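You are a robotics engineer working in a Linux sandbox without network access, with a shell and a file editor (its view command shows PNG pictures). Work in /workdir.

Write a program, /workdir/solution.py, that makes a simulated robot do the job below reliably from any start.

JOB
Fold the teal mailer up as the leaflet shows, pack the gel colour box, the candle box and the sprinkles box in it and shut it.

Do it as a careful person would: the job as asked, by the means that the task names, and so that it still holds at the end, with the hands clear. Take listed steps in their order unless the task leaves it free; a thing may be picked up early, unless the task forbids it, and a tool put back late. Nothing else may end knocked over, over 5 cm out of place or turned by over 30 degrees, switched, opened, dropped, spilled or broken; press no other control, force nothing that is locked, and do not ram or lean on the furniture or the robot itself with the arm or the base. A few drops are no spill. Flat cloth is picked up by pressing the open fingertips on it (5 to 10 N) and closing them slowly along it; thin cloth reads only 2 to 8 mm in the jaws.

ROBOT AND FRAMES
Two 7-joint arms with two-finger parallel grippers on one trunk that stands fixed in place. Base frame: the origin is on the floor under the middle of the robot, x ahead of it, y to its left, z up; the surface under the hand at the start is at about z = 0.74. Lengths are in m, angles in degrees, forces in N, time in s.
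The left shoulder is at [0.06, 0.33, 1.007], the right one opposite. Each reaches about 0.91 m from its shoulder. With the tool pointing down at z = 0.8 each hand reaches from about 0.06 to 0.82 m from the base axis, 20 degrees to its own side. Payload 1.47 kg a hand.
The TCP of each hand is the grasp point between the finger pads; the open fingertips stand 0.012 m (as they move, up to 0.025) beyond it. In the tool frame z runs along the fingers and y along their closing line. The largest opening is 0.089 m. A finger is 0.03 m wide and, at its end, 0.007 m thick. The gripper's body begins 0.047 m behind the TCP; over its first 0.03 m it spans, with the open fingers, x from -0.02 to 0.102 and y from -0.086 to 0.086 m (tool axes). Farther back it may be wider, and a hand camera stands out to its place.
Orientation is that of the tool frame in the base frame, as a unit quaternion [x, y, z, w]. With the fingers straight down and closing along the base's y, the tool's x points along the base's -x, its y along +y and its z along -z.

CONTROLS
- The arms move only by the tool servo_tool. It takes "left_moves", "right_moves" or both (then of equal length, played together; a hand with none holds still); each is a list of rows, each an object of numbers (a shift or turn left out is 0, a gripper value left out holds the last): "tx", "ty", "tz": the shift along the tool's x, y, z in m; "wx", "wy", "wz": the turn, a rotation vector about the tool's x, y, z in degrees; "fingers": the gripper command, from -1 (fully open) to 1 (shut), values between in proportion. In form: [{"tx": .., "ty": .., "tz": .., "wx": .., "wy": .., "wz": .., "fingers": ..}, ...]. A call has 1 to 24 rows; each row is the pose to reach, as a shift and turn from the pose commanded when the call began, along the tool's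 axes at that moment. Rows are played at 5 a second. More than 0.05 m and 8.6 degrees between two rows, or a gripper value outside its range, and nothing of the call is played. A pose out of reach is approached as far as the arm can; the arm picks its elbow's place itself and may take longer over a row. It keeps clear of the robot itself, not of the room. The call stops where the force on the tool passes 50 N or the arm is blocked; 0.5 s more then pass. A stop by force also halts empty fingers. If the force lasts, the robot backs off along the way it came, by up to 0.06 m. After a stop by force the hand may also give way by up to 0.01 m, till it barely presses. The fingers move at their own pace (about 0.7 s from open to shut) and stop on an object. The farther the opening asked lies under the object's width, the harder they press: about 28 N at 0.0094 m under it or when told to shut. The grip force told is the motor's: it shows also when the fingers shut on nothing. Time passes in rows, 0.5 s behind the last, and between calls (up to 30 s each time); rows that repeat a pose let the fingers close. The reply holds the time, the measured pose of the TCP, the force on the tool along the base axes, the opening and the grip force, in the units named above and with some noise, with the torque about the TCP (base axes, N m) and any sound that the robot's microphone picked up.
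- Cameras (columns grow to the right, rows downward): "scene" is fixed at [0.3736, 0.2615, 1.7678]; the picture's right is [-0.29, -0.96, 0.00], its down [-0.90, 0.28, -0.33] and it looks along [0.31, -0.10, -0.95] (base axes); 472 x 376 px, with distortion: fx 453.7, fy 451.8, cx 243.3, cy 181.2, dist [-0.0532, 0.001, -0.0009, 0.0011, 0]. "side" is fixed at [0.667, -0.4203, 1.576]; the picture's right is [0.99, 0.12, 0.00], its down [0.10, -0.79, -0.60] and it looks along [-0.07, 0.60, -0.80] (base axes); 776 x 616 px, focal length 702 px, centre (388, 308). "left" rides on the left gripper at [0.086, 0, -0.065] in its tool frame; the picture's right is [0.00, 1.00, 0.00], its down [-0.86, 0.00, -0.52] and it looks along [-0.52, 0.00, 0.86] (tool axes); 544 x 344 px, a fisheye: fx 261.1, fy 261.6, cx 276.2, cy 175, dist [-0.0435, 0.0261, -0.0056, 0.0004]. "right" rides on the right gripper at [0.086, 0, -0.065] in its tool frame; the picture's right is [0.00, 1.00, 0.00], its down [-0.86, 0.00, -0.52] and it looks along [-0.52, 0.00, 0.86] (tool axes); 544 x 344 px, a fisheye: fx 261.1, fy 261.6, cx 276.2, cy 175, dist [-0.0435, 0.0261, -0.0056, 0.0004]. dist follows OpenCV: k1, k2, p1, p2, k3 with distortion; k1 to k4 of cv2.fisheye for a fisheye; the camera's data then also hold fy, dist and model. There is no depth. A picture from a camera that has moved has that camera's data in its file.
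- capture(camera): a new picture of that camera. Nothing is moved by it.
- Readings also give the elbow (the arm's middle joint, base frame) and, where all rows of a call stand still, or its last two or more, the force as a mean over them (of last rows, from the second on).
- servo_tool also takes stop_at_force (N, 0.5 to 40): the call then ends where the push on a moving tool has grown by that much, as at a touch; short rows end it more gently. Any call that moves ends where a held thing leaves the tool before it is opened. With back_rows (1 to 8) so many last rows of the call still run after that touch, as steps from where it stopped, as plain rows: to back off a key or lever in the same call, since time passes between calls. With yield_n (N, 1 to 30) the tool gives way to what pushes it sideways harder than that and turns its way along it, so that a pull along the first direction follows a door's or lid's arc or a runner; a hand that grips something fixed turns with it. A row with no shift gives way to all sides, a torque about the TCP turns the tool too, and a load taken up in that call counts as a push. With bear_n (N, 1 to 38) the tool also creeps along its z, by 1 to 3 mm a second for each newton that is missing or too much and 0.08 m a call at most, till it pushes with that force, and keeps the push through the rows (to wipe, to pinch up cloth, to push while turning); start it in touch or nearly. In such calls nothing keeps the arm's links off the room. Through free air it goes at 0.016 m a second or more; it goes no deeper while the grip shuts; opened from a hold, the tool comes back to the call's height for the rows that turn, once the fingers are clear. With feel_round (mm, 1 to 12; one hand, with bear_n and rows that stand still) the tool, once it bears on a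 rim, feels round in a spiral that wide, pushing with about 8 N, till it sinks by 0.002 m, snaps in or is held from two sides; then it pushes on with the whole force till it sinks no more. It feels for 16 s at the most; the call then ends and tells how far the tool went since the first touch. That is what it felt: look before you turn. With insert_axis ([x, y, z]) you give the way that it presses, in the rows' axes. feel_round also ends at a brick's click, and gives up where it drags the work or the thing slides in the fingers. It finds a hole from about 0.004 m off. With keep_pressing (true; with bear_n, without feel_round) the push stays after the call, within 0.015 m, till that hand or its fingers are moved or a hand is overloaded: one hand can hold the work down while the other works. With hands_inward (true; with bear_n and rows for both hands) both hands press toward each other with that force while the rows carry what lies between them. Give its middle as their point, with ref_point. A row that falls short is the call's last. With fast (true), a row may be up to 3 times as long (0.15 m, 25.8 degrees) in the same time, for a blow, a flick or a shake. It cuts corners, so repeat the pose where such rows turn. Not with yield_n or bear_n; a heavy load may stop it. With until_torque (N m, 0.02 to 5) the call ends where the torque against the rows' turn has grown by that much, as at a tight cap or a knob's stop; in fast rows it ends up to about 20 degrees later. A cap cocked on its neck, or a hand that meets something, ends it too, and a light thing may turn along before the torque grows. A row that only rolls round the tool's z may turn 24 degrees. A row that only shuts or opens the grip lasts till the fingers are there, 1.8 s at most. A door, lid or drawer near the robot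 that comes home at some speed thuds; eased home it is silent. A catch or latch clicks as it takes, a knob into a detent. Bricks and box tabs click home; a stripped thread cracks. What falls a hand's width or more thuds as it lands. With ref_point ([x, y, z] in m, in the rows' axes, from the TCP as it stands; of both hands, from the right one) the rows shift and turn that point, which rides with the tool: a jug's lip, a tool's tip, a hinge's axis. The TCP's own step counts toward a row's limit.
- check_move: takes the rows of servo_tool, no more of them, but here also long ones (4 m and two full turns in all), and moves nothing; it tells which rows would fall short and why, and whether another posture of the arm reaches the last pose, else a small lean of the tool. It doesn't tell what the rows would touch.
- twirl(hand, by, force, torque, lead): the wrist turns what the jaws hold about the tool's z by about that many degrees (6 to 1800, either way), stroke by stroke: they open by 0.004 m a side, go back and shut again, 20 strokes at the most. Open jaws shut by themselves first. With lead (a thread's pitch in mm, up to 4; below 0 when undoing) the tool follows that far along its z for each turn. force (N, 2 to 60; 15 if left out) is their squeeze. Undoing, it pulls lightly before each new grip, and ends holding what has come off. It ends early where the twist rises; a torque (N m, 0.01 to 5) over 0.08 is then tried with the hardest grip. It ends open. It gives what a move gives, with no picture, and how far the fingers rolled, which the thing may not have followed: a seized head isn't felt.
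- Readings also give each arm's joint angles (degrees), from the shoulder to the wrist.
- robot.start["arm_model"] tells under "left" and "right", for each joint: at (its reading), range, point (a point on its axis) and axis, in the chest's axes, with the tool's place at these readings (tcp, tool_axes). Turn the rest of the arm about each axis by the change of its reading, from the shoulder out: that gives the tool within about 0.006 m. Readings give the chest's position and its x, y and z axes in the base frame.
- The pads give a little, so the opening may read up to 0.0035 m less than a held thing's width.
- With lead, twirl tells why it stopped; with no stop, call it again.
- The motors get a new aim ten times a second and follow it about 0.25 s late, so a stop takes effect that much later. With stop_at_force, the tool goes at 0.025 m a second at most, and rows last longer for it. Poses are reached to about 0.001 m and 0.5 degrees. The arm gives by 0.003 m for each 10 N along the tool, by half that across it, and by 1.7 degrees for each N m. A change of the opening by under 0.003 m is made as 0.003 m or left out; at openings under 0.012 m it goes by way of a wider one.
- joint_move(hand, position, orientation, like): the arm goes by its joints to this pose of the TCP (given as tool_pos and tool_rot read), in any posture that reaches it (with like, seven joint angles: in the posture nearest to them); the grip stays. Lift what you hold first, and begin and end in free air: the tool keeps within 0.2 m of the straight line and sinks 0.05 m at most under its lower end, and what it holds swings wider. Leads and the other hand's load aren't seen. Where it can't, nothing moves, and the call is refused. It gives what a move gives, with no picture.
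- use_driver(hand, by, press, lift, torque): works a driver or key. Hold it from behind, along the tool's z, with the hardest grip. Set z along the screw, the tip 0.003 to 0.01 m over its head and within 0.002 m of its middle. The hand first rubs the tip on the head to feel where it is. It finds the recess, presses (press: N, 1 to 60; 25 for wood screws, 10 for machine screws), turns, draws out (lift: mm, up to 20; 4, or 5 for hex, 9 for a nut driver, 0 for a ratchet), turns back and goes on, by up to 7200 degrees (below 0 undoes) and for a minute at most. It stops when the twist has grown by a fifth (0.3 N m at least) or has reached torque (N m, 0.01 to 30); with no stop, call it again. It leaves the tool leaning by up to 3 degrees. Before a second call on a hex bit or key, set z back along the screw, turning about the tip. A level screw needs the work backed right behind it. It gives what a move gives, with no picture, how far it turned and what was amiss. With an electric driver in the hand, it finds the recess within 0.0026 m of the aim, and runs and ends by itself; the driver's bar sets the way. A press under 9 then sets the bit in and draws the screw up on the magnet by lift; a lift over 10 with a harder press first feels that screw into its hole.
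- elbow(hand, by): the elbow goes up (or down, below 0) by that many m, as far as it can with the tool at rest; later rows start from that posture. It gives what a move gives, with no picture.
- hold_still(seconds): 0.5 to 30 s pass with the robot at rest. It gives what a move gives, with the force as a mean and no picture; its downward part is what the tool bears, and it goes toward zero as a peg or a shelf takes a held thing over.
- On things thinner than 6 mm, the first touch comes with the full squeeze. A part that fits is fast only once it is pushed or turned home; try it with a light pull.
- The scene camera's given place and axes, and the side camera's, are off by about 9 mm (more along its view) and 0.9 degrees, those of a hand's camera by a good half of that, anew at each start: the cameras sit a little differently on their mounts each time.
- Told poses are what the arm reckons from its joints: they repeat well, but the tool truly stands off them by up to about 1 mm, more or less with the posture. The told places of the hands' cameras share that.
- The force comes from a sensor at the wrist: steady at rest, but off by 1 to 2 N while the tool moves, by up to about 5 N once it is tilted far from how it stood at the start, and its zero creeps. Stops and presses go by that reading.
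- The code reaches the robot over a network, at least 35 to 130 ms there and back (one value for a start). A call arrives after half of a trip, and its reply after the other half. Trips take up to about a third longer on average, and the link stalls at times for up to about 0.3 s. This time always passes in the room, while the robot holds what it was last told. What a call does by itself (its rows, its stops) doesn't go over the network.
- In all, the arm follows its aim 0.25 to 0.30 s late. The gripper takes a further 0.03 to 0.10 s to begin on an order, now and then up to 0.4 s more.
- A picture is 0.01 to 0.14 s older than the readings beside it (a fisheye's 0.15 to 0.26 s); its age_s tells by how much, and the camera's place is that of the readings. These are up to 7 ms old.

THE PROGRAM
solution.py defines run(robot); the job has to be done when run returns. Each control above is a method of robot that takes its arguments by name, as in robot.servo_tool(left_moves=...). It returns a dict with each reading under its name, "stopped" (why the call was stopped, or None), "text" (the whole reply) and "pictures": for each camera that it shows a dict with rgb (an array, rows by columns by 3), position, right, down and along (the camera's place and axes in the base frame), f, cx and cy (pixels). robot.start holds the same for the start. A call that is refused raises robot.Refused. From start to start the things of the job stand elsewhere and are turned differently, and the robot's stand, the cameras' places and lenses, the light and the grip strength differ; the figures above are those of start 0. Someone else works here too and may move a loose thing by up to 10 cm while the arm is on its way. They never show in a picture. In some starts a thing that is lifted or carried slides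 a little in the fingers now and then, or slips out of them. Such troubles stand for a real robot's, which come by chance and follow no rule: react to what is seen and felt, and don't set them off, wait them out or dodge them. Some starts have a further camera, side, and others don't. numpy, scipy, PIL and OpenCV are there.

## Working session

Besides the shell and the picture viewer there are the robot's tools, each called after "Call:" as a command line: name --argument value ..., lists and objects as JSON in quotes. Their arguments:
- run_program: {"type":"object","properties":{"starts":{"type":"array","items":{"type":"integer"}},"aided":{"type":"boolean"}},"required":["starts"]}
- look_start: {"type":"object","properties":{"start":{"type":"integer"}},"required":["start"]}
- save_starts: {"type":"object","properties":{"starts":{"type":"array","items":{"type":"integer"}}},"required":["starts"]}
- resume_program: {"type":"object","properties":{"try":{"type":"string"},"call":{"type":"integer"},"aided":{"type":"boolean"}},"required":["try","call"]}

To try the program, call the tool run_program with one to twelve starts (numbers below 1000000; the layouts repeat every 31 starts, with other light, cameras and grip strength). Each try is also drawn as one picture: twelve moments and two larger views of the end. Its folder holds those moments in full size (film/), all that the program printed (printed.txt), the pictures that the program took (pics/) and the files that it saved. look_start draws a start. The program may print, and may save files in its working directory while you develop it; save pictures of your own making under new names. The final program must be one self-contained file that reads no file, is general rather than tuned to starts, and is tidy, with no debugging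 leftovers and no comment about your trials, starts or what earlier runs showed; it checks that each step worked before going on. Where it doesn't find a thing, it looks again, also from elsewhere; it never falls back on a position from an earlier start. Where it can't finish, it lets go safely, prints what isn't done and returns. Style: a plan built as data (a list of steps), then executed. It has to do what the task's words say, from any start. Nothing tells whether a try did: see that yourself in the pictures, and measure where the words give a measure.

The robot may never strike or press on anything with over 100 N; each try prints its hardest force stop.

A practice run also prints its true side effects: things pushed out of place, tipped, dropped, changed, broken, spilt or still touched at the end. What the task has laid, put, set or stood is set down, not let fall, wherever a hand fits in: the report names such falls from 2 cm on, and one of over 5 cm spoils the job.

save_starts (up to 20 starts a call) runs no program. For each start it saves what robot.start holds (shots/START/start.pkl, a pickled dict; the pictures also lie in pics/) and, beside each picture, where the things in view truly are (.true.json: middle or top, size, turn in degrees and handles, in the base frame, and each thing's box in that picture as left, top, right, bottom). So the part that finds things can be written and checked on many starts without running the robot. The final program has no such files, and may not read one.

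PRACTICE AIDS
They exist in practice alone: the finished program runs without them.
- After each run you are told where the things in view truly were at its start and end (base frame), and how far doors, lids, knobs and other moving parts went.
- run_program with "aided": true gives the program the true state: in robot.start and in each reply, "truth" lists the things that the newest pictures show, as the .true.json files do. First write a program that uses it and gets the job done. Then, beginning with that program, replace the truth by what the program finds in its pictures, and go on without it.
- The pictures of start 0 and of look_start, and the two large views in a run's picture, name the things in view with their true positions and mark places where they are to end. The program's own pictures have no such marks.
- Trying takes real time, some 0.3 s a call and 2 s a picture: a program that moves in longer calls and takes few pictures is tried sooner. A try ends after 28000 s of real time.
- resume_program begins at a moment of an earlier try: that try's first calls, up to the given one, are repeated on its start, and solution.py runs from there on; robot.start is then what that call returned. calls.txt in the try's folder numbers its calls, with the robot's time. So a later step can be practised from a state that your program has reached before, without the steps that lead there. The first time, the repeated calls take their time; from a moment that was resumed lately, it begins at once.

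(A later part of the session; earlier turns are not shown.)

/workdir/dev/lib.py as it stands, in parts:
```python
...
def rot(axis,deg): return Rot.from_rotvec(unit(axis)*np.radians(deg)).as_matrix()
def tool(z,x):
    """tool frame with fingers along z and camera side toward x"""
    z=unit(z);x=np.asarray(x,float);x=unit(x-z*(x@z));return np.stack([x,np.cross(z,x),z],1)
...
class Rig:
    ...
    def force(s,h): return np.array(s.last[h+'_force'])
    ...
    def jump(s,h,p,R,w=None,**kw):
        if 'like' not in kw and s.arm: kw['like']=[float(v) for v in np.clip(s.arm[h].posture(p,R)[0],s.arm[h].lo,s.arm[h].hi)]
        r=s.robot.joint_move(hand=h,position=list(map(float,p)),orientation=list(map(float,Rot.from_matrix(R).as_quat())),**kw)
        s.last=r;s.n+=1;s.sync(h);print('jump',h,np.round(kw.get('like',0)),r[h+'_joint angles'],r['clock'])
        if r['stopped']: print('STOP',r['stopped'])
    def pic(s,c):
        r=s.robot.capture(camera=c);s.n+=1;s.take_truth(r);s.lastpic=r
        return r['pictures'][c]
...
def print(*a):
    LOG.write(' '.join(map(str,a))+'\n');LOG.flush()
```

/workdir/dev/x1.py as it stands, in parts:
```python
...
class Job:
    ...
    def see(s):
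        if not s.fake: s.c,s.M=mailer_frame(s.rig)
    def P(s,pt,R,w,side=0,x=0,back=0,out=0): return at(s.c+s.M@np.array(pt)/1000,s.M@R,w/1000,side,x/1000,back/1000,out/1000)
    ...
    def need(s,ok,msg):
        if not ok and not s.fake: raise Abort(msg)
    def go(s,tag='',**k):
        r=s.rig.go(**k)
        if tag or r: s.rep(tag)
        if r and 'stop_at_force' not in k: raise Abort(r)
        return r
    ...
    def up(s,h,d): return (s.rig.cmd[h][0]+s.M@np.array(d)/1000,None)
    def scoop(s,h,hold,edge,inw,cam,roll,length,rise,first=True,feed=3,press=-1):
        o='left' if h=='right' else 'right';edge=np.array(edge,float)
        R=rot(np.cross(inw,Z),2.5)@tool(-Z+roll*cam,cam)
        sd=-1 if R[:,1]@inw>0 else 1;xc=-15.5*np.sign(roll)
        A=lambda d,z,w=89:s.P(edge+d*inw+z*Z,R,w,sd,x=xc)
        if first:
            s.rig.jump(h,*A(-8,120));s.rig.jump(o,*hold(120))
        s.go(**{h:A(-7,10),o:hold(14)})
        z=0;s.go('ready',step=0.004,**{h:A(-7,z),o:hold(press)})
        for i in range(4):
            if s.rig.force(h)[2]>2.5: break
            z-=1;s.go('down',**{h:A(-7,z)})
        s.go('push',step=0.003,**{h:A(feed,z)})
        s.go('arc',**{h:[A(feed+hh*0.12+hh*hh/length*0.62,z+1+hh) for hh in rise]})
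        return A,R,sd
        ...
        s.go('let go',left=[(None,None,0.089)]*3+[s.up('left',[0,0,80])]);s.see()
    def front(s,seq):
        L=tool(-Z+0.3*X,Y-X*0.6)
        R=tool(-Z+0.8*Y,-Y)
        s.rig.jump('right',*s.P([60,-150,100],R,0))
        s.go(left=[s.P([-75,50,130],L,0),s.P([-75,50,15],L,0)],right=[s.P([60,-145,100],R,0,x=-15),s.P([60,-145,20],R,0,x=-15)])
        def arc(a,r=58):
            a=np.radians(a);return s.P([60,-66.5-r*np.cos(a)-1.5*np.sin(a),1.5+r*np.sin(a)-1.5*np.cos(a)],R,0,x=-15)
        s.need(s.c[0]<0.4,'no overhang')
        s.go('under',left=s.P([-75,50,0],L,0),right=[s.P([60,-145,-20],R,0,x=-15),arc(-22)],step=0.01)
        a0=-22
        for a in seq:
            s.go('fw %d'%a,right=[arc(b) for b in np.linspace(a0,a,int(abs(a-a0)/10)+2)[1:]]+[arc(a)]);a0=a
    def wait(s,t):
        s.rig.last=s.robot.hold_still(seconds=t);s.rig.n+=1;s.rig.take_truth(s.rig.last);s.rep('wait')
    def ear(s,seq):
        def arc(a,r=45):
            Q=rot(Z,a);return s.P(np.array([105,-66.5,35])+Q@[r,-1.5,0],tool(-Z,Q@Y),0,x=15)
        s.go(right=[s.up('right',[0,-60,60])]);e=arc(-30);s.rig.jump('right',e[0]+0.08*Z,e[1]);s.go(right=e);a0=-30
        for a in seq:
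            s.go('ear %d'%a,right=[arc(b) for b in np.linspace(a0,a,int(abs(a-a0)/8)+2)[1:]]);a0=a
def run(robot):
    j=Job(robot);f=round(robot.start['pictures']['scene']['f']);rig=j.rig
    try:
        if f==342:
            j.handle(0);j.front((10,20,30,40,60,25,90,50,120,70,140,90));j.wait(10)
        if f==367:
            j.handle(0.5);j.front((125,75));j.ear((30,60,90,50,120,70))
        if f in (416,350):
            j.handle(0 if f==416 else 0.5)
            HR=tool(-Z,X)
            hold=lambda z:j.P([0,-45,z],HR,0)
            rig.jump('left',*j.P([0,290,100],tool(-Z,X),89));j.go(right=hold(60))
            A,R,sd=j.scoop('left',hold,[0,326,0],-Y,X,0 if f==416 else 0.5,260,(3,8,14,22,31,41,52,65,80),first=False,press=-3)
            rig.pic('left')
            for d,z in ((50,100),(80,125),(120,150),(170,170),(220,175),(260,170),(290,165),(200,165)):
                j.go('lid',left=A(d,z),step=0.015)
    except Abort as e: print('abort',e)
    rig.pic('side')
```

Call:
run_program --starts '[14,45,76,107]' --aided true

```text
start 14: the program ran to its end; ended at 31 s after 15 calls; force stops 0; side effects: none; picture: runs/016_start14/film.png
truly, at the start (base frame, m): teal mailer middle [0.506, 0.13, 0.741], turned -87.0 degrees; gel colour box middle [0.45, -0.387, 0.757], turned 148.0 degrees; teal mailer inside top [0.51, 0.13, 0.743], turned -87.0 degrees; candle box middle [0.552, -0.234, 0.757], turned 149.0 degrees; sprinkles box middle [0.501, -0.31, 0.758], turned 142.0 degrees; black slate board middle [0.501, -0.31, 0.744], turned 146.0 degrees; teal mailer front wall middle [0.406, 0.124, 0.741], turned to 0.0 degrees (shut 90.0, open 0.0); teal mailer right front ear middle [0.415, -0.011, 0.741], turned to -0.0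 degrees (shut 90.0, open 0.0); teal mailer right outer wall middle [0.515, -0.012, 0.741], turned to 0.0 degrees (shut 90.0, open 0.0); teal mailer back wall middle [0.607, 0.136, 0.741], turned to -0.0 degrees (shut 90.0, open 0.0); teal mailer left front ear middle [0.399, 0.259, 0.741], turned to -0.0 degrees (shut 90.0, open 0.0); teal mailer right wall top middle [0.517, -0.05, 0.741], turned to 0.0 degrees (shut 90.0, open 0.0); teal mailer left outer wall middle [0.498, 0.272, 0.741], turned to 0.0 degrees (shut 90.0, open 0.0); teal mailer right back ear middle [0.613, 0.001, 0.741], turned to 0.0 degrees (shut 90.0, open 0.0); teal mailer right inner wall middle [0.519, -0.086, 0.741], turned to 0.0 degrees (shut 90.0, open 0.0); teal mailer left wall top middle [0.495, 0.309, 0.741], turned to 0.0 degrees (shut 90.0, open 0.0)
truly, at the end (base frame, m): teal mailer middle [0.508, 0.122, 0.741], turned -86.0 degrees; gel colour box middle [0.45, -0.387, 0.757], turned 148.0 degrees; teal mailer inside top [0.512, 0.122, 0.743], turned -86.0 degrees; candle box middle [0.552, -0.234, 0.757], turned 149.0 degrees; sprinkles box middle [0.501, -0.31, 0.758], turned 142.0 degrees; teal mailer left back ear middle [0.597, 0.263, 0.742], turned to 0.0 degrees (shut 90.0, open 0.0); teal mailer left outer wall middle [0.498, 0.264, 0.742], turned to 0.6 degrees (shut 90.0, open 0.0); teal mailer front wall middle [0.408, 0.115, 0.742], turned to 0.1 degrees (shut 90.0, open 0.0); teal mailer back wall middle [0.608, 0.129, 0.742], turned to 0.0 degrees (shut 90.0, open 0.0); teal mailer right front ear middle [0.418, -0.02, 0.742], turned to 0.0 degrees (shut 90.0, open 0.0); teal mailer left wall top middle [0.495, 0.301, 0.742], turned to -0.2 degrees (shut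 90.0, open 0.0); teal mailer left inner wall middle [0.493, 0.338, 0.743], turned to 0.0 degrees (shut 90.0, open 0.0); teal mailer left lid wing middle [0.699, 0.258, 0.742], turned to 0.0 degrees (shut 90.0, open 0.0); teal mailer left front ear middle [0.399, 0.25, 0.742], turned to -0.0 degrees (shut 90.0, open 0.0); teal mailer lid middle [0.707, 0.136, 0.742], turned to -0.0 degrees (shut 90.0, open 0.0); teal mailer right outer wall middle [0.517, -0.02, 0.742], turned to 0.0 degrees (shut 90.0, open 0.0)
truly, parts that move: teal mailer front wall turns from 90 (shut) to 0 (open) degrees: 0 at the start, 0 to 0.1 on the way, 0.1 at the end; teal mailer right front ear turns from 90 (shut) to 0 (open) degrees: -0 at the start, -0 to -0 on the way, 0 at the end; teal mailer right outer wall turns from 90 (shut) to 0 (open) degrees: 0 at the start, 0 to 0 on the way, 0 at the end; teal mailer back wall turns from 90 (shut) to 0 (open) degrees: -0 at the start, -0 to -0 on the way, 0 at the end; teal mailer left front ear turns from 90 (shut) to 0 (open) degrees: -0 at the start, -0 to -0 on the way, -0 at the end; teal mailer right wall top turns from 90 (shut) to 0 (open) degrees: 0 at the start, 0 to 0 on the way, -0 at the end; teal mailer left outer wall turns from 90 (shut) to 0 (open) degrees: 0 at the start, 0 to 9.2 on the way, 0.6 at the end; teal mailer right back ear turns from 90 (shut) to 0 (open) degrees: 0 at the start, 0 to 0 on the way, 0 at the end

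start 45: the program ran to its end; ended at 33 s after 15 calls; force stops 0; side effects: none; picture: runs/016_start45/film.png
truly, at the start (base frame, m): teal mailer middle [0.506, 0.13, 0.741], turned -87.0 degrees; gel colour box middle [0.45, -0.386, 0.757], turned 148.0 degrees; teal mailer inside top [0.51, 0.13, 0.743], turned -87.0 degrees; candle box middle [0.552, -0.233, 0.757], turned 149.0 degrees; sprinkles box middle [0.501, -0.31, 0.758], turned 142.0 degrees; teal mailer right front ear middle [0.415, -0.011, 0.741], turned to -0.0 degrees (shut 90.0, open 0.0); teal mailer front wall middle [0.406, 0.124, 0.741], turned to 0.0 degrees (shut 90.0, open 0.0); black slate board middle [0.501, -0.31, 0.744], turned 146.0 degrees; teal mailer right outer wall middle [0.515, -0.012, 0.741], turned to 0.0 degrees (shut 90.0, open 0.0); teal mailer right inner wall middle [0.519, -0.086, 0.741], turned to 0.0 degrees (shut 90.0, open 0.0); teal mailer right wall top middle [0.517, -0.049, 0.741], turned to 0.0 degrees (shut 90.0, open 0.0); teal mailer left front ear middle [0.399, 0.259, 0.741], turned to -0.0 degrees (shut 90.0, open 0.0); teal mailer right back ear middle [0.613, 0.001, 0.741], turned to 0.0 degrees (shut 90.0, open 0.0); teal mailer back wall middle [0.607, 0.136, 0.741], turned to -0.0 degrees (shut 90.0, open 0.0); teal mailer left outer wall middle [0.498, 0.272, 0.741], turned to 0.0 degrees (shut 90.0, open 0.0); teal mailer left wall top middle [0.495, 0.31, 0.741], turned to 0.0 degrees (shut 90.0, open 0.0)
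truly, at the end (base frame, m): teal mailer middle [0.507, 0.124, 0.741], turned -86.0 degrees; gel colour box middle [0.45, -0.386, 0.757], turned 148.0 degrees; teal mailer inside top [0.511, 0.125, 0.743], turned -86.0 degrees; candle box middle [0.552, -0.233, 0.757], turned 149.0 degrees; sprinkles box middle [0.501, -0.31, 0.758], turned 142.0 degrees; teal mailer left back ear middle [0.597, 0.266, 0.742], turned to 0.0 degrees (shut 90.0, open 0.0); teal mailer left outer wall middle [0.497, 0.266, 0.742], turned to 0.3 degrees (shut 90.0, open 0.0); teal mailer front wall middle [0.407, 0.117, 0.742], turned to 0.0 degrees (shut 90.0, open 0.0); teal mailer back wall middle [0.608, 0.131, 0.741], turned to 0.0 degrees (shut 90.0, open 0.0); teal mailer right front ear middle [0.418, -0.017, 0.742], turned to 0.0 degrees (shut 90.0, open 0.0); teal mailer left wall top middle [0.495, 0.304, 0.742], turned to -0.4 degrees (shut 90.0, open 0.0); teal mailer left inner wall middle [0.492, 0.34, 0.742], turned to -0.3 degrees (shut 90.0, open 0.0); teal mailer left lid wing middle [0.699, 0.261, 0.742], turned to 0.0 degrees (shut 90.0, open 0.0); teal mailer left front ear middle [0.399, 0.252, 0.742], turned to 0.0 degrees (shut 90.0, open 0.0); teal mailer lid middle [0.706, 0.138, 0.742], turned to 0.0 degrees (shut 90.0, open 0.0); teal mailer right outer wall middle [0.517, -0.018, 0.742], turned to 0.0 degrees (shut 90.0, open 0.0)
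truly, parts that move: teal mailer right front ear turns from 90 (shut) to 0 (open) degrees: -0 at the start, -0 to -0 on the way, 0 at the end; teal mailer front wall turns from 90 (shut) to 0 (open) degrees: 0 at the start, 0 to 0 on the way, 0 at the end; teal mailer right outer wall turns from 90 (shut) to 0 (open) degrees: 0 at the start, 0 to 0 on the way, 0 at the end; teal mailer right inner wall turns from 90 (shut) to 0 (open) degrees: 0 at the start, 0 to 0 on the way, -0 at the end; teal mailer right wall top turns from 90 (shut) to 0 (open) degrees: 0 at the start, 0 to 0 on the way, 0 at the end; teal mailer left front ear turns from 90 (shut) to 0 (open) degrees: -0 at the start, -0 to -0 on the way, 0 at the end; teal mailer right back ear turns from 90 (shut) to 0 (open) degrees: 0 at the start, 0 to 0 on the way, 0 at the end; teal mailer back wall turns from 90 (shut) to 0 (open) degrees: -0 at the start, -0 to -0 on the way, 0 at the end

start 76: the program crashed; ended at 26 s after 13 calls; force stops 0; side effects: none; picture: runs/016_start76/film.png
truly, at the start (base frame, m): teal mailer middle [0.506, 0.13, 0.741], turned -87.0 degrees; gel colour box middle [0.45, -0.386, 0.757], turned 148.0 degrees; teal mailer inside top [0.51, 0.13, 0.743], turned -87.0 degrees; candle box middle [0.552, -0.233, 0.757], turned 149.0 degrees; sprinkles box middle [0.501, -0.31, 0.758], turned 142.0 degrees; teal mailer front wall middle [0.406, 0.124, 0.741], turned to 0.0 degrees (shut 90.0, open 0.0); teal mailer right front ear middle [0.415, -0.011, 0.741], turned to -0.0 degrees (shut 90.0, open 0.0); teal mailer right outer wall middle [0.515, -0.012, 0.741], turned to 0.0 degrees (shut 90.0, open 0.0); teal mailer back wall middle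 [0.607, 0.136, 0.741], turned to -0.0 degrees (shut 90.0, open 0.0); teal mailer right wall top middle [0.517, -0.049, 0.741], turned to 0.0 degrees (shut 90.0, open 0.0); teal mailer left front ear middle [0.399, 0.259, 0.741], turned to -0.0 degrees (shut 90.0, open 0.0); teal mailer left outer wall middle [0.498, 0.272, 0.741], turned to 0.0 degrees (shut 90.0, open 0.0); teal mailer right back ear middle [0.613, 0.001, 0.741], turned to 0.0 degrees (shut 90.0, open 0.0); teal mailer right inner wall middle [0.519, -0.086, 0.741], turned to 0.0 degrees (shut 90.0, open 0.0); teal mailer left wall top middle [0.495, 0.31, 0.741], turned to 0.0 degrees (shut 90.0, open 0.0); teal mailer left back ear middle [0.597, 0.271, 0.741], turned to 0.0 degrees (shut 90.0, open 0.0)
truly, at the end (base frame, m): teal mailer middle [0.508, 0.123, 0.741], turned -86.0 degrees; gel colour box middle [0.45, -0.386, 0.757], turned 148.0 degrees; teal mailer inside top [0.512, 0.123, 0.743], turned -86.0 degrees; candle box middle [0.552, -0.233, 0.757], turned 149.0 degrees; sprinkles box middle [0.501, -0.31, 0.758], turned 142.0 degrees; teal mailer right outer wall middle [0.517, -0.019, 0.742], turned to 0.0 degrees (shut 90.0, open 0.0); teal mailer front wall middle [0.408, 0.116, 0.742], turned to 0.1 degrees (shut 90.0, open 0.0); teal mailer back wall middle [0.608, 0.13, 0.741], turned to 0.0 degrees (shut 90.0, open 0.0); teal mailer right wall top middle [0.52, -0.057, 0.742], turned to 0.0 degrees (shut 90.0, open 0.0); teal mailer right front ear middle [0.418, -0.018, 0.742], turned to 0.1 degrees (shut 90.0, open 0.0); teal mailer right back ear middle [0.616, -0.005, 0.742], turned to 0.0 degrees (shut 90.0, open 0.0); teal mailer left front ear middle [0.4, 0.251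, 0.742], turned to 0.0 degrees (shut 90.0, open 0.0); teal mailer left inner wall middle [0.493, 0.339, 0.742], turned to 0.0 degrees (shut 90.0, open 0.0); teal mailer left wall top middle [0.496, 0.302, 0.742], turned to -0.2 degrees (shut 90.0, open 0.0); teal mailer right inner wall middle [0.522, -0.093, 0.742], turned to 0.0 degrees (shut 90.0, open 0.0); teal mailer left outer wall middle [0.498, 0.265, 0.742], turned to 0.6 degrees (shut 90.0, open 0.0)
truly, parts that move: teal mailer front wall turns from 90 (shut) to 0 (open) degrees: 0 at the start, 0 to 0.1 on the way, 0.1 at the end; teal mailer right front ear turns from 90 (shut) to 0 (open) degrees: -0 at the start, -0 to 0.1 on the way, 0.1 at the end; teal mailer right outer wall turns from 90 (shut) to 0 (open) degrees: 0 at the start, 0 to 0 on the way, 0 at the end; teal mailer back wall turns from 90 (shut) to 0 (open) degrees: -0 at the start, -0 to -0 on the way, 0 at the end; teal mailer right wall top turns from 90 (shut) to 0 (open) degrees: 0 at the start, 0 to 0 on the way, 0 at the end; teal mailer left front ear turns from 90 (shut) to 0 (open) degrees: -0 at the start, -0 to -0 on the way, 0 at the end; teal mailer left outer wall turns from 90 (shut) to 0 (open) degrees: 0 at the start, 0 to 9.4 on the way, 0.6 at the end; teal mailer right back ear turns from 90 (shut) to 0 (open) degrees: 0 at the start, 0 to 0 on the way, 0 at the end
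Traceback (most recent call last):
  File "solution.py", line 230, in run
    rig.jump('left',*j.P([0,290,100],tool(-Z,X),89));j.go(right=hold(60))
    ~~~~~~~~^^^^^^^^^^^^^^^^^^^^^^^^^^^^^^^^^^^^^^^^
  File "solution.py", line 130, in jump
    r=s.robot.joint_move(hand=h,position=list(map(float,p)),orientation=list(map(float,Rot.from_matrix(R).as_quat())),**kw)
Refused: it found no way there; nothing moved

start 107: the program crashed; ended at 25 s after 13 calls; force stops 0; side effects: none; picture: runs/016_start107/film.png
truly, at the start (base frame, m): teal mailer middle [0.506, 0.13, 0.741], turned -87.0 degrees; gel colour box middle [0.45, -0.387, 0.757], turned 148.0 degrees; teal mailer inside top [0.51, 0.13, 0.743], turned -87.0 degrees; candle box middle [0.552, -0.234, 0.757], turned 149.0 degrees; sprinkles box middle [0.501, -0.31, 0.758], turned 142.0 degrees; black slate board middle [0.501, -0.31, 0.744], turned 146.0 degrees; teal mailer front wall middle [0.406, 0.124, 0.741], turned to 0.0 degrees (shut 90.0, open 0.0); teal mailer right front ear middle [0.415, -0.011, 0.741], turned to -0.0 degrees (shut 90.0, open 0.0); teal mailer right outer wall middle [0.515, -0.012, 0.741], turned to 0.0 degrees (shut 90.0, open 0.0); teal mailer right wall top middle [0.517, -0.05, 0.741], turned to 0.0 degrees (shut 90.0, open 0.0); teal mailer left front ear middle [0.399, 0.259, 0.741], turned to -0.0 degrees (shut 90.0, open 0.0); teal mailer right inner wall middle [0.519, -0.086, 0.741], turned to 0.0 degrees (shut 90.0, open 0.0); teal mailer left outer wall middle [0.498, 0.272, 0.741], turned to 0.0 degrees (shut 90.0, open 0.0); teal mailer back wall middle [0.607, 0.136, 0.741], turned to -0.0 degrees (shut 90.0, open 0.0); teal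 mailer right back ear middle [0.613, 0.001, 0.741], turned to 0.0 degrees (shut 90.0, open 0.0); teal mailer left wall top middle [0.495, 0.309, 0.741], turned to 0.0 degrees (shut 90.0, open 0.0)
truly, at the end (base frame, m): teal mailer middle [0.507, 0.125, 0.741], turned -86.0 degrees; gel colour box middle [0.45, -0.387, 0.757], turned 148.0 degrees; teal mailer inside top [0.511, 0.125, 0.743], turned -86.0 degrees; candle box middle [0.552, -0.234, 0.757], turned 149.0 degrees; sprinkles box middle [0.501, -0.31, 0.758], turned 142.0 degrees; teal mailer right outer wall middle [0.517, -0.018, 0.742], turned to 0.0 degrees (shut 90.0, open 0.0); teal mailer front wall middle [0.407, 0.118, 0.742], turned to 0.1 degrees (shut 90.0, open 0.0); teal mailer back wall middle [0.608, 0.132, 0.742], turned to 0.0 degrees (shut 90.0, open 0.0); teal mailer right wall top middle [0.52, -0.055, 0.742], turned to -0.0 degrees (shut 90.0, open 0.0); teal mailer right front ear middle [0.417, -0.017, 0.742], turned to 0.0 degrees (shut 90.0, open 0.0); teal mailer right back ear middle [0.615, -0.003, 0.742], turned to 0.0 degrees (shut 90.0, open 0.0); teal mailer left front ear middle [0.399, 0.252, 0.742], turned to -0.0 degrees (shut 90.0, open 0.0); teal mailer left wall top middle [0.495, 0.304, 0.742], turned to -0.4 degrees (shut 90.0, open 0.0); teal mailer left inner wall middle [0.492, 0.341, 0.742], turned to -0.2 degrees (shut 90.0, open 0.0); teal mailer right inner wall middle [0.522, -0.092, 0.742], turned to -0.0 degrees (shut 90.0, open 0.0); teal mailer left outer wall middle [0.497, 0.267, 0.742], turned to 0.6 degrees (shut 90.0, open 0.0)
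truly, parts that move: teal mailer front wall turns from 90 (shut) to 0 (open) degrees: 0 at the start, 0 to 0.1 on the way, 0.1 at the end; teal mailer right front ear turns from 90 (shut) to 0 (open) degrees: -0 at the start, -0 to -0 on the way, 0 at the end; teal mailer right outer wall turns from 90 (shut) to 0 (open) degrees: 0 at the start, 0 to 0 on the way, 0 at the end; teal mailer right wall top turns from 90 (shut) to 0 (open) degrees: 0 at the start, 0 to 0 on the way, -0 at the end; teal mailer left front ear turns from 90 (shut) to 0 (open) degrees: -0 at the start, -0 to -0 on the way, -0 at the end; teal mailer right inner wall turns from 90 (shut) to 0 (open) degrees: 0 at the start, 0 to 0 on the way, -0 at the end; teal mailer left outer wall turns from 90 (shut) to 0 (open) degrees: 0 at the start, 0 to 9.2 on the way, 0.6 at the end; teal mailer back wall turns from 90 (shut) to 0 (open) degrees: -0 at the start, -0 to -0 on the way, 0 at the end
Traceback (most recent call last):
  File "solution.py", line 230, in run
    rig.jump('left',*j.P([0,290,100],tool(-Z,X),89));j.go(right=hold(60))
    ~~~~~~~~^^^^^^^^^^^^^^^^^^^^^^^^^^^^^^^^^^^^^^^^
  File "solution.py", line 130, in jump
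    r=s.robot.joint_move(hand=h,position=list(map(float,p)),orientation=list(map(float,Rot.from_matrix(R).as_quat())),**kw)
Refused: it found no way there; nothing moved
```

```bash
cd /workdir/dev; for d in $(./last 4); do echo == $d; cut -c1-190 $d/log.txt; done
```

```text
== /workdir/runs/016_start14/
jump left [ -3.   1.   0. 132.   3.  47.  -2.] [7.6, 0.8, -10.6, 132.5, 3.9, 46.8, -2.5] 3.7
jump right [ 42.  30.  -0.  91.   0.  60. 129.] [41.4, 29.8, 0.4, 90.3, -0.4, 60.2, 129.1] 7.4
#4 t10 ready | m [506 130 741] -87.0 0 |  | FL [0.  0.3 0.6] FR [ 1.6 -2.2  6.2]
#5 t11 down | m [506 130 741] -87.0 0 |  | FL [ 0.2 -0.3  2.5] FR [ 1.6 -2.   6.4]
#6 t12 down | m [506 130 741] -87.0 0 |  | FL [-0.3 -0.9  4.3] FR [ 1.4 -1.8  6.3]
#7 t13 push | m [506 130 741] -87.0 0 |  | FL [-3.6 -0.8  5. ] FR [ 1.5 -1.9  6.2]
#8 t15 arc | m [507 125 741] -86.0 0 | liw=11 low=9 lwt=12 | FL [-3.9  0.4  0.7] FR [ 0.7 -0.4  5.8]
#9 t17 in | m [508 122 741] -86.0 0 |  | FL [0.  0.1 0.1] FR [ 0.4 -0.6  5.7]
#10 t20 pinch | m [508 122 741] -86.0 0 |  | FL [ 0.2 -0.   0.1] FR [-0.1  0.3 -0.2]
width 0.0
#11 t22 drag | m [508 122 741] -86.0 0 |  | FL [ 0.2 -0.  -0.1] FR [ 0.2  0.1 -0.3]
#12 t24 let go | m [508 122 741] -86.0 0 |  | FL [-0.  -0.2  0.1] FR [-0.3  0.2 -0.3]
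jump right [ 62.   4.  -0. 138. -68.  35. -65.] [54.1, 4.3, 7.8, 138.1, -68.8, 35.5, -64.5] 28.7
abort no overhang
== /workdir/runs/016_start45/
jump left [ -1.  -9.  -0. 154.   9.   8.  -6.] [1.1, -8.7, -2.5, 154.3, 7.3, 7.9, -4.7] 3.4
jump right [ 42.  30.   0.  90.   0.  60. 129.] [41.8, 29.6, -0.1, 90.4, 0.0, 60.0, 128.6] 9.4
#4 t12 ready | m [506 130 741] -87.0 0 |  | FL [ 0.4 -0.9 -0.1] FR [ 1.2 -1.5  6.5]
#5 t13 down | m [506 130 741] -87.0 0 |  | FL [ 0.7 -0.6  1.2] FR [ 1.2 -1.5  6.6]
#6 t14 down | m [506 130 741] -87.0 0 |  | FL [ 0.6 -0.5  2.7] FR [ 1.  -1.4  6.4]
#7 t15 push | m [506 130 741] -87.0 0 |  | FL [-3.5 -0.4  2.4] FR [ 1.  -1.4  6.3]
#8 t17 arc | m [507 126 741] -86.0 0 | liw=11 low=10 lwt=12 | FL [-4.2 -1.3  0.9] FR [ 2.2 -1.1  7.1]
#9 t20 in | m [507 124 741] -86.0 0 |  | FL [-0.2 -0.2  0.2] FR [ 1.  -0.5  6.6]
#10 t22 pinch | m [507 124 741] -86.0 0 |  | FL [-0.  -0.1 -0.2] FR [0.  0.  0.1]
width 0.0
#11 t24 drag | m [507 124 741] -86.0 0 |  | FL [ 0.1 -0.  -0.4] FR [-0.  -0.1  0.2]
#12 t26 let go | m [507 124 741] -86.0 0 |  | FL [-0.1 -0.1 -0.2] FR [-0.2  0.  -0.1]
jump right [ 62.   4.  -0. 138. -68.  35. -65.] [53.5, 4.5, 8.7, 137.8, -68.3, 35.6, -65.0] 30.9
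abort no overhang
== /workdir/runs/016_start76/
jump left [ -3.   1.   0. 132.   3.  47.  -2.] [7.5, 0.8, -10.3, 132.4, 3.6, 46.8, -2.4] 3.7
jump right [ 42.  30.  -0.  91.  -0.  60. 129.] [42.6, 29.8, -1.1, 90.1, 0.6, 60.4, 128.3] 9.7
#4 t12 ready | m [506 130 741] -87.0 0 |  | FL [-0.5  0.3  0.3] FR [ 1.3 -2.5  6.8]
#5 t13 down | m [506 130 741] -87.0 0 |  | FL [-0.  -0.1  2.1] FR [ 1.1 -2.3  6.7]
#6 t14 down | m [506 130 741] -87.0 0 |  | FL [-0.5 -0.8  3.9] FR [ 1.1 -2.2  6.7]
#7 t15 push | m [506 130 741] -87.0 0 |  | FL [-3.8 -0.3  4.2] FR [ 1.  -2.1  6.5]
#8 t17 arc | m [507 125 741] -86.0 0 | liw=11 low=9 lwt=11 | FL [-3.9  0.8  0.1] FR [ 1.  -0.8  6.5]
#9 t19 in | m [508 123 741] -86.0 0 |  | FL [-0.4 -0.2  0. ] FR [ 0.8 -1.1  7.2]
#10 t22 pinch | m [508 123 741] -86.0 0 |  | FL [0.3 0.2 0.1] FR [-0.1 -0.1  0.1]
width 0.0
#11 t24 drag | m [508 123 741] -86.0 0 |  | FL [-0.2 -0.2 -0.3] FR [-0.1 -0.2  0.2]
#12 t26 let go | m [508 123 741] -86.0 0 |  | FL [-0.1 -0.3 -0.4] FR [-0.1 -0.1  0. ]
== /workdir/runs/016_start107/
jump left [ -1.  -9.  -0. 154.   9.   8.  -6.] [-0.3, -8.7, -0.9, 154.2, 8.2, 8.0, -5.5] 3.5
jump right [ 42.  30.  -0.  91.  -0.  60. 129.] [41.9, 29.7, -0.2, 90.3, 0.0, 60.0, 128.9] 6.4
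#4 t10 ready | m [507 130 741] -87.0 0 |  | FL [-0.1  0.1 -0.1] FR [ 1.2 -1.6  6.7]
#5 t10 down | m [507 130 741] -87.0 0 |  | FL [ 0.4 -0.5  1.9] FR [ 1.1 -1.7  6.8]
#6 t11 down | m [507 130 741] -87.0 0 |  | FL [-0.4  0.3  4.6] FR [ 1.1 -1.6  6.7]
#7 t13 push | m [507 130 741] -87.0 0 |  | FL [-3.6 -0.   4.6] FR [ 1.3 -1.4  6.7]
#8 t15 arc | m [507 127 741] -86.0 0 | liw=12 low=9 lwt=12 | FL [-5.2 -0.   1.5] FR [ 1.8 -0.8  6.8]
#9 t18 in | m [507 125 741] -86.0 0 |  | FL [-0.3  0.  -0.1] FR [ 1.2 -0.9  6.8]
#10 t20 pinch | m [507 125 741] -86.0 0 |  | FL [ 0.   0.2 -0.1] FR [ 0.   0.  -0.1]
width 0.0
#11 t22 drag | m [507 125 741] -86.0 0 |  | FL [-0.2  0.   0. ] FR [-0.  -0.2  0. ]
#12 t24 let go | m [507 125 741] -86.0 0 |  | FL [-0.3  0.2 -0.1] FR [0. 0. 0.]
```

```bash
cd /workdir/dev; python3 - <<'E'
s=open('x1.py').read()
a=s.index("    def scoop");b=s.index("    def front")
new='''    def scoop(s,h,hold,edge,inw,cam,length,H,pitch=50,feed=3,press=-3,depth=30):
        o='left' if h=='right' else 'right';edge=np.array(edge,float)
        Rp=lambda a:rot(np.cross(inw,Z),a)@tool(-Z,cam)
        sd=-1 if Rp(0)[:,1]@inw>0 else 1
        A=lambda d,z,a=2.5,w=89:s.P(edge+d*inw+z*Z,Rp(a),w,sd)
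        s.rig.jump(h,*A(-8,120));s.rig.jump(o,*hold(120))
        s.go(**{h:A(-7,10),o:hold(14)})
        z=-1;s.go('ready',step=0.004,**{h:A(-7,z),o:hold(press)})
        for i in range(4):
            if s.rig.force(h)[2]>2.5: break
            z-=1;s.go('down',**{h:A(-7,z)})
        s.go('push',step=0.003,**{h:A(feed,z)})
        d=lambda hh:feed+min(hh,15)*0.12+hh*hh/length*0.62
        s.go('arc',**{h:[A(d(hh),z+1+hh,2.5+(pitch-2.5)*max(0,hh-4)/(H-4)) for hh in (3,8,14,20,26,H)]})
        e=np.radians(90-pitch);dd,zz=d(H)+depth*np.cos(e),z+1+H-depth*np.sin(e)*0.5
        s.go('in',step=0.008,**{h:A(dd,zz,pitch)})
        s.go('pinch',**{h:[A(dd,zz,pitch,w) for w in (70,50,30,15,3)]+[A(dd,zz,pitch,0)]*2})
        print('width',s.rig.last[h+'_grip_width']);s.need(s.rig.last[h+'_grip_width']>0.0002,'no pinch')
    def drag(s,h,c,yaw):
        s.see();rel=(s.M.T@(s.rig.cmd[h][0]-s.c),s.M.T@s.rig.cmd[h][1])
        s.c=np.array([*c,0.74]);s.M=rot(Z,yaw)
        s.go('drag',step=0.02,**{h:(s.c+s.M@rel[0],s.M@rel[1])});s.see()
    def shove(s):
        R=tool(-Z,Y)
        s.rig.jump('left',*s.P([0,350,80],R,89))
        s.go(left=s.P([0,350,10],R,89));s.go('dn',left=s.P([0,350,-1],R,89),step=0.004)
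        s.go('shove',left=s.P([0,342-116,-1],R,89),step=0.015);s.go(left=s.up('left',[0,5,130]));s.see()
    def swing(s,h,pt,axis,angs,tag):
        p0,R0=s.rig.cmd[h];o=s.c+s.M@np.array(pt)/1000;a0=0
        for a in angs:
            Q=[rot(s.M@axis,b) for b in np.linspace(a0,a,int(abs(a-a0)/8)+2)[1:]];a0=a
            s.go('%s %d'%(tag,a),**{h:[(o+q@(p0-o),q@R0) for q in Q]})
'''
s=s[:a]+new+s[b:]
a=s.index("        if f==342");b=s.index("    except Abort")
s=s[:a]+'''        if f==342:
            j.shove();j.front((10,20,30,40,60,25,90,50,120,70,140,90));j.wait(10)
        if f==367:
            j.shove();j.front((125,75));j.ear((30,60,90,50,120,70))
        HR=tool(-Z,Y+X);hold=lambda z:j.P([60,0,z],HR,0)
        if f==416:
            j.scoop('left',hold,[-250,0,0],X,Y,141,33);rig.pic('side');j.go(right=j.up('right',[0,0,60]));j.drag('left',(0.39,0.13),-90)
        if f==350:
            hold=lambda z:j.P([30,0,z],HR,0)
            j.scoop('left',hold,[-156,215,0],X,Y,600,33,pitch=55,press=-4);rig.pic('side');j.swing('left',[0,66.5,1.5],X,(15,30,45),'lid')
'''+s[b:].replace("except Abort as","except (Abort,robot.Refused) as")
open('x1.py','w').write(s)
E
./mk x1.py; python3 fake.py 14 45 76 107
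```

```text
call 1 JUMP MISS left 0.08218394464714229
call 2 LIMIT {'left': (1, np.float64(0.08), array([13., 81., -0., 20., -0., 75., 16.]))}
call 3 LIMIT {'left': (2, np.float64(0.078), array([13., 75., -0., 35., -0., 66., 16.]))}
call 4 LIMIT {'left': (5, np.float64(0.011), array([15., 74., -0., 35., -0., 70., 18.]))}
14 time 52 calls 22
call 1 JUMP MISS left 0.08198218246145468
call 2 LIMIT {'left': (1, np.float64(0.08), array([13., 81., -0., 20.,  0., 75., 16.]))}
call 3 LIMIT {'left': (2, np.float64(0.077), array([13., 74., -0., 35.,  0., 66., 16.]))}
call 4 LIMIT {'left': (5, np.float64(0.011), array([15., 74., -0., 35.,  0., 70., 18.]))}
45 time 41 calls 20
76 time 23 calls 12
107 time 21 calls 13
```

```bash
cd /workdir/dev; python3 - <<'E'
s=open('x1.py').read()
a=s.index("    def shove");b=s.index("    def swing")
s=s[:a]+'''    def shove(s):
        R=tool(-Z,Y);B=lambda y,z:dict(left=s.P([-215,y,z],R,0),right=s.P([215,y,z],R,0))
        for h,e in B(90,80).items(): s.rig.jump(h,*e)
        s.go(**B(90,10));s.go('dn',**B(90,-1),step=0.004)
        s.go('shove',**B(79-116,-1),step=0.015);s.go(left=s.up('left',[0,5,130]),right=s.up('right',[0,5,130]));s.see()
'''+s[b:]
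open('x1.py','w').write(s)
E
./mk x1.py; python3 fake.py 14 45
```

```text
14 time 53 calls 23
45 time 45 calls 21
```

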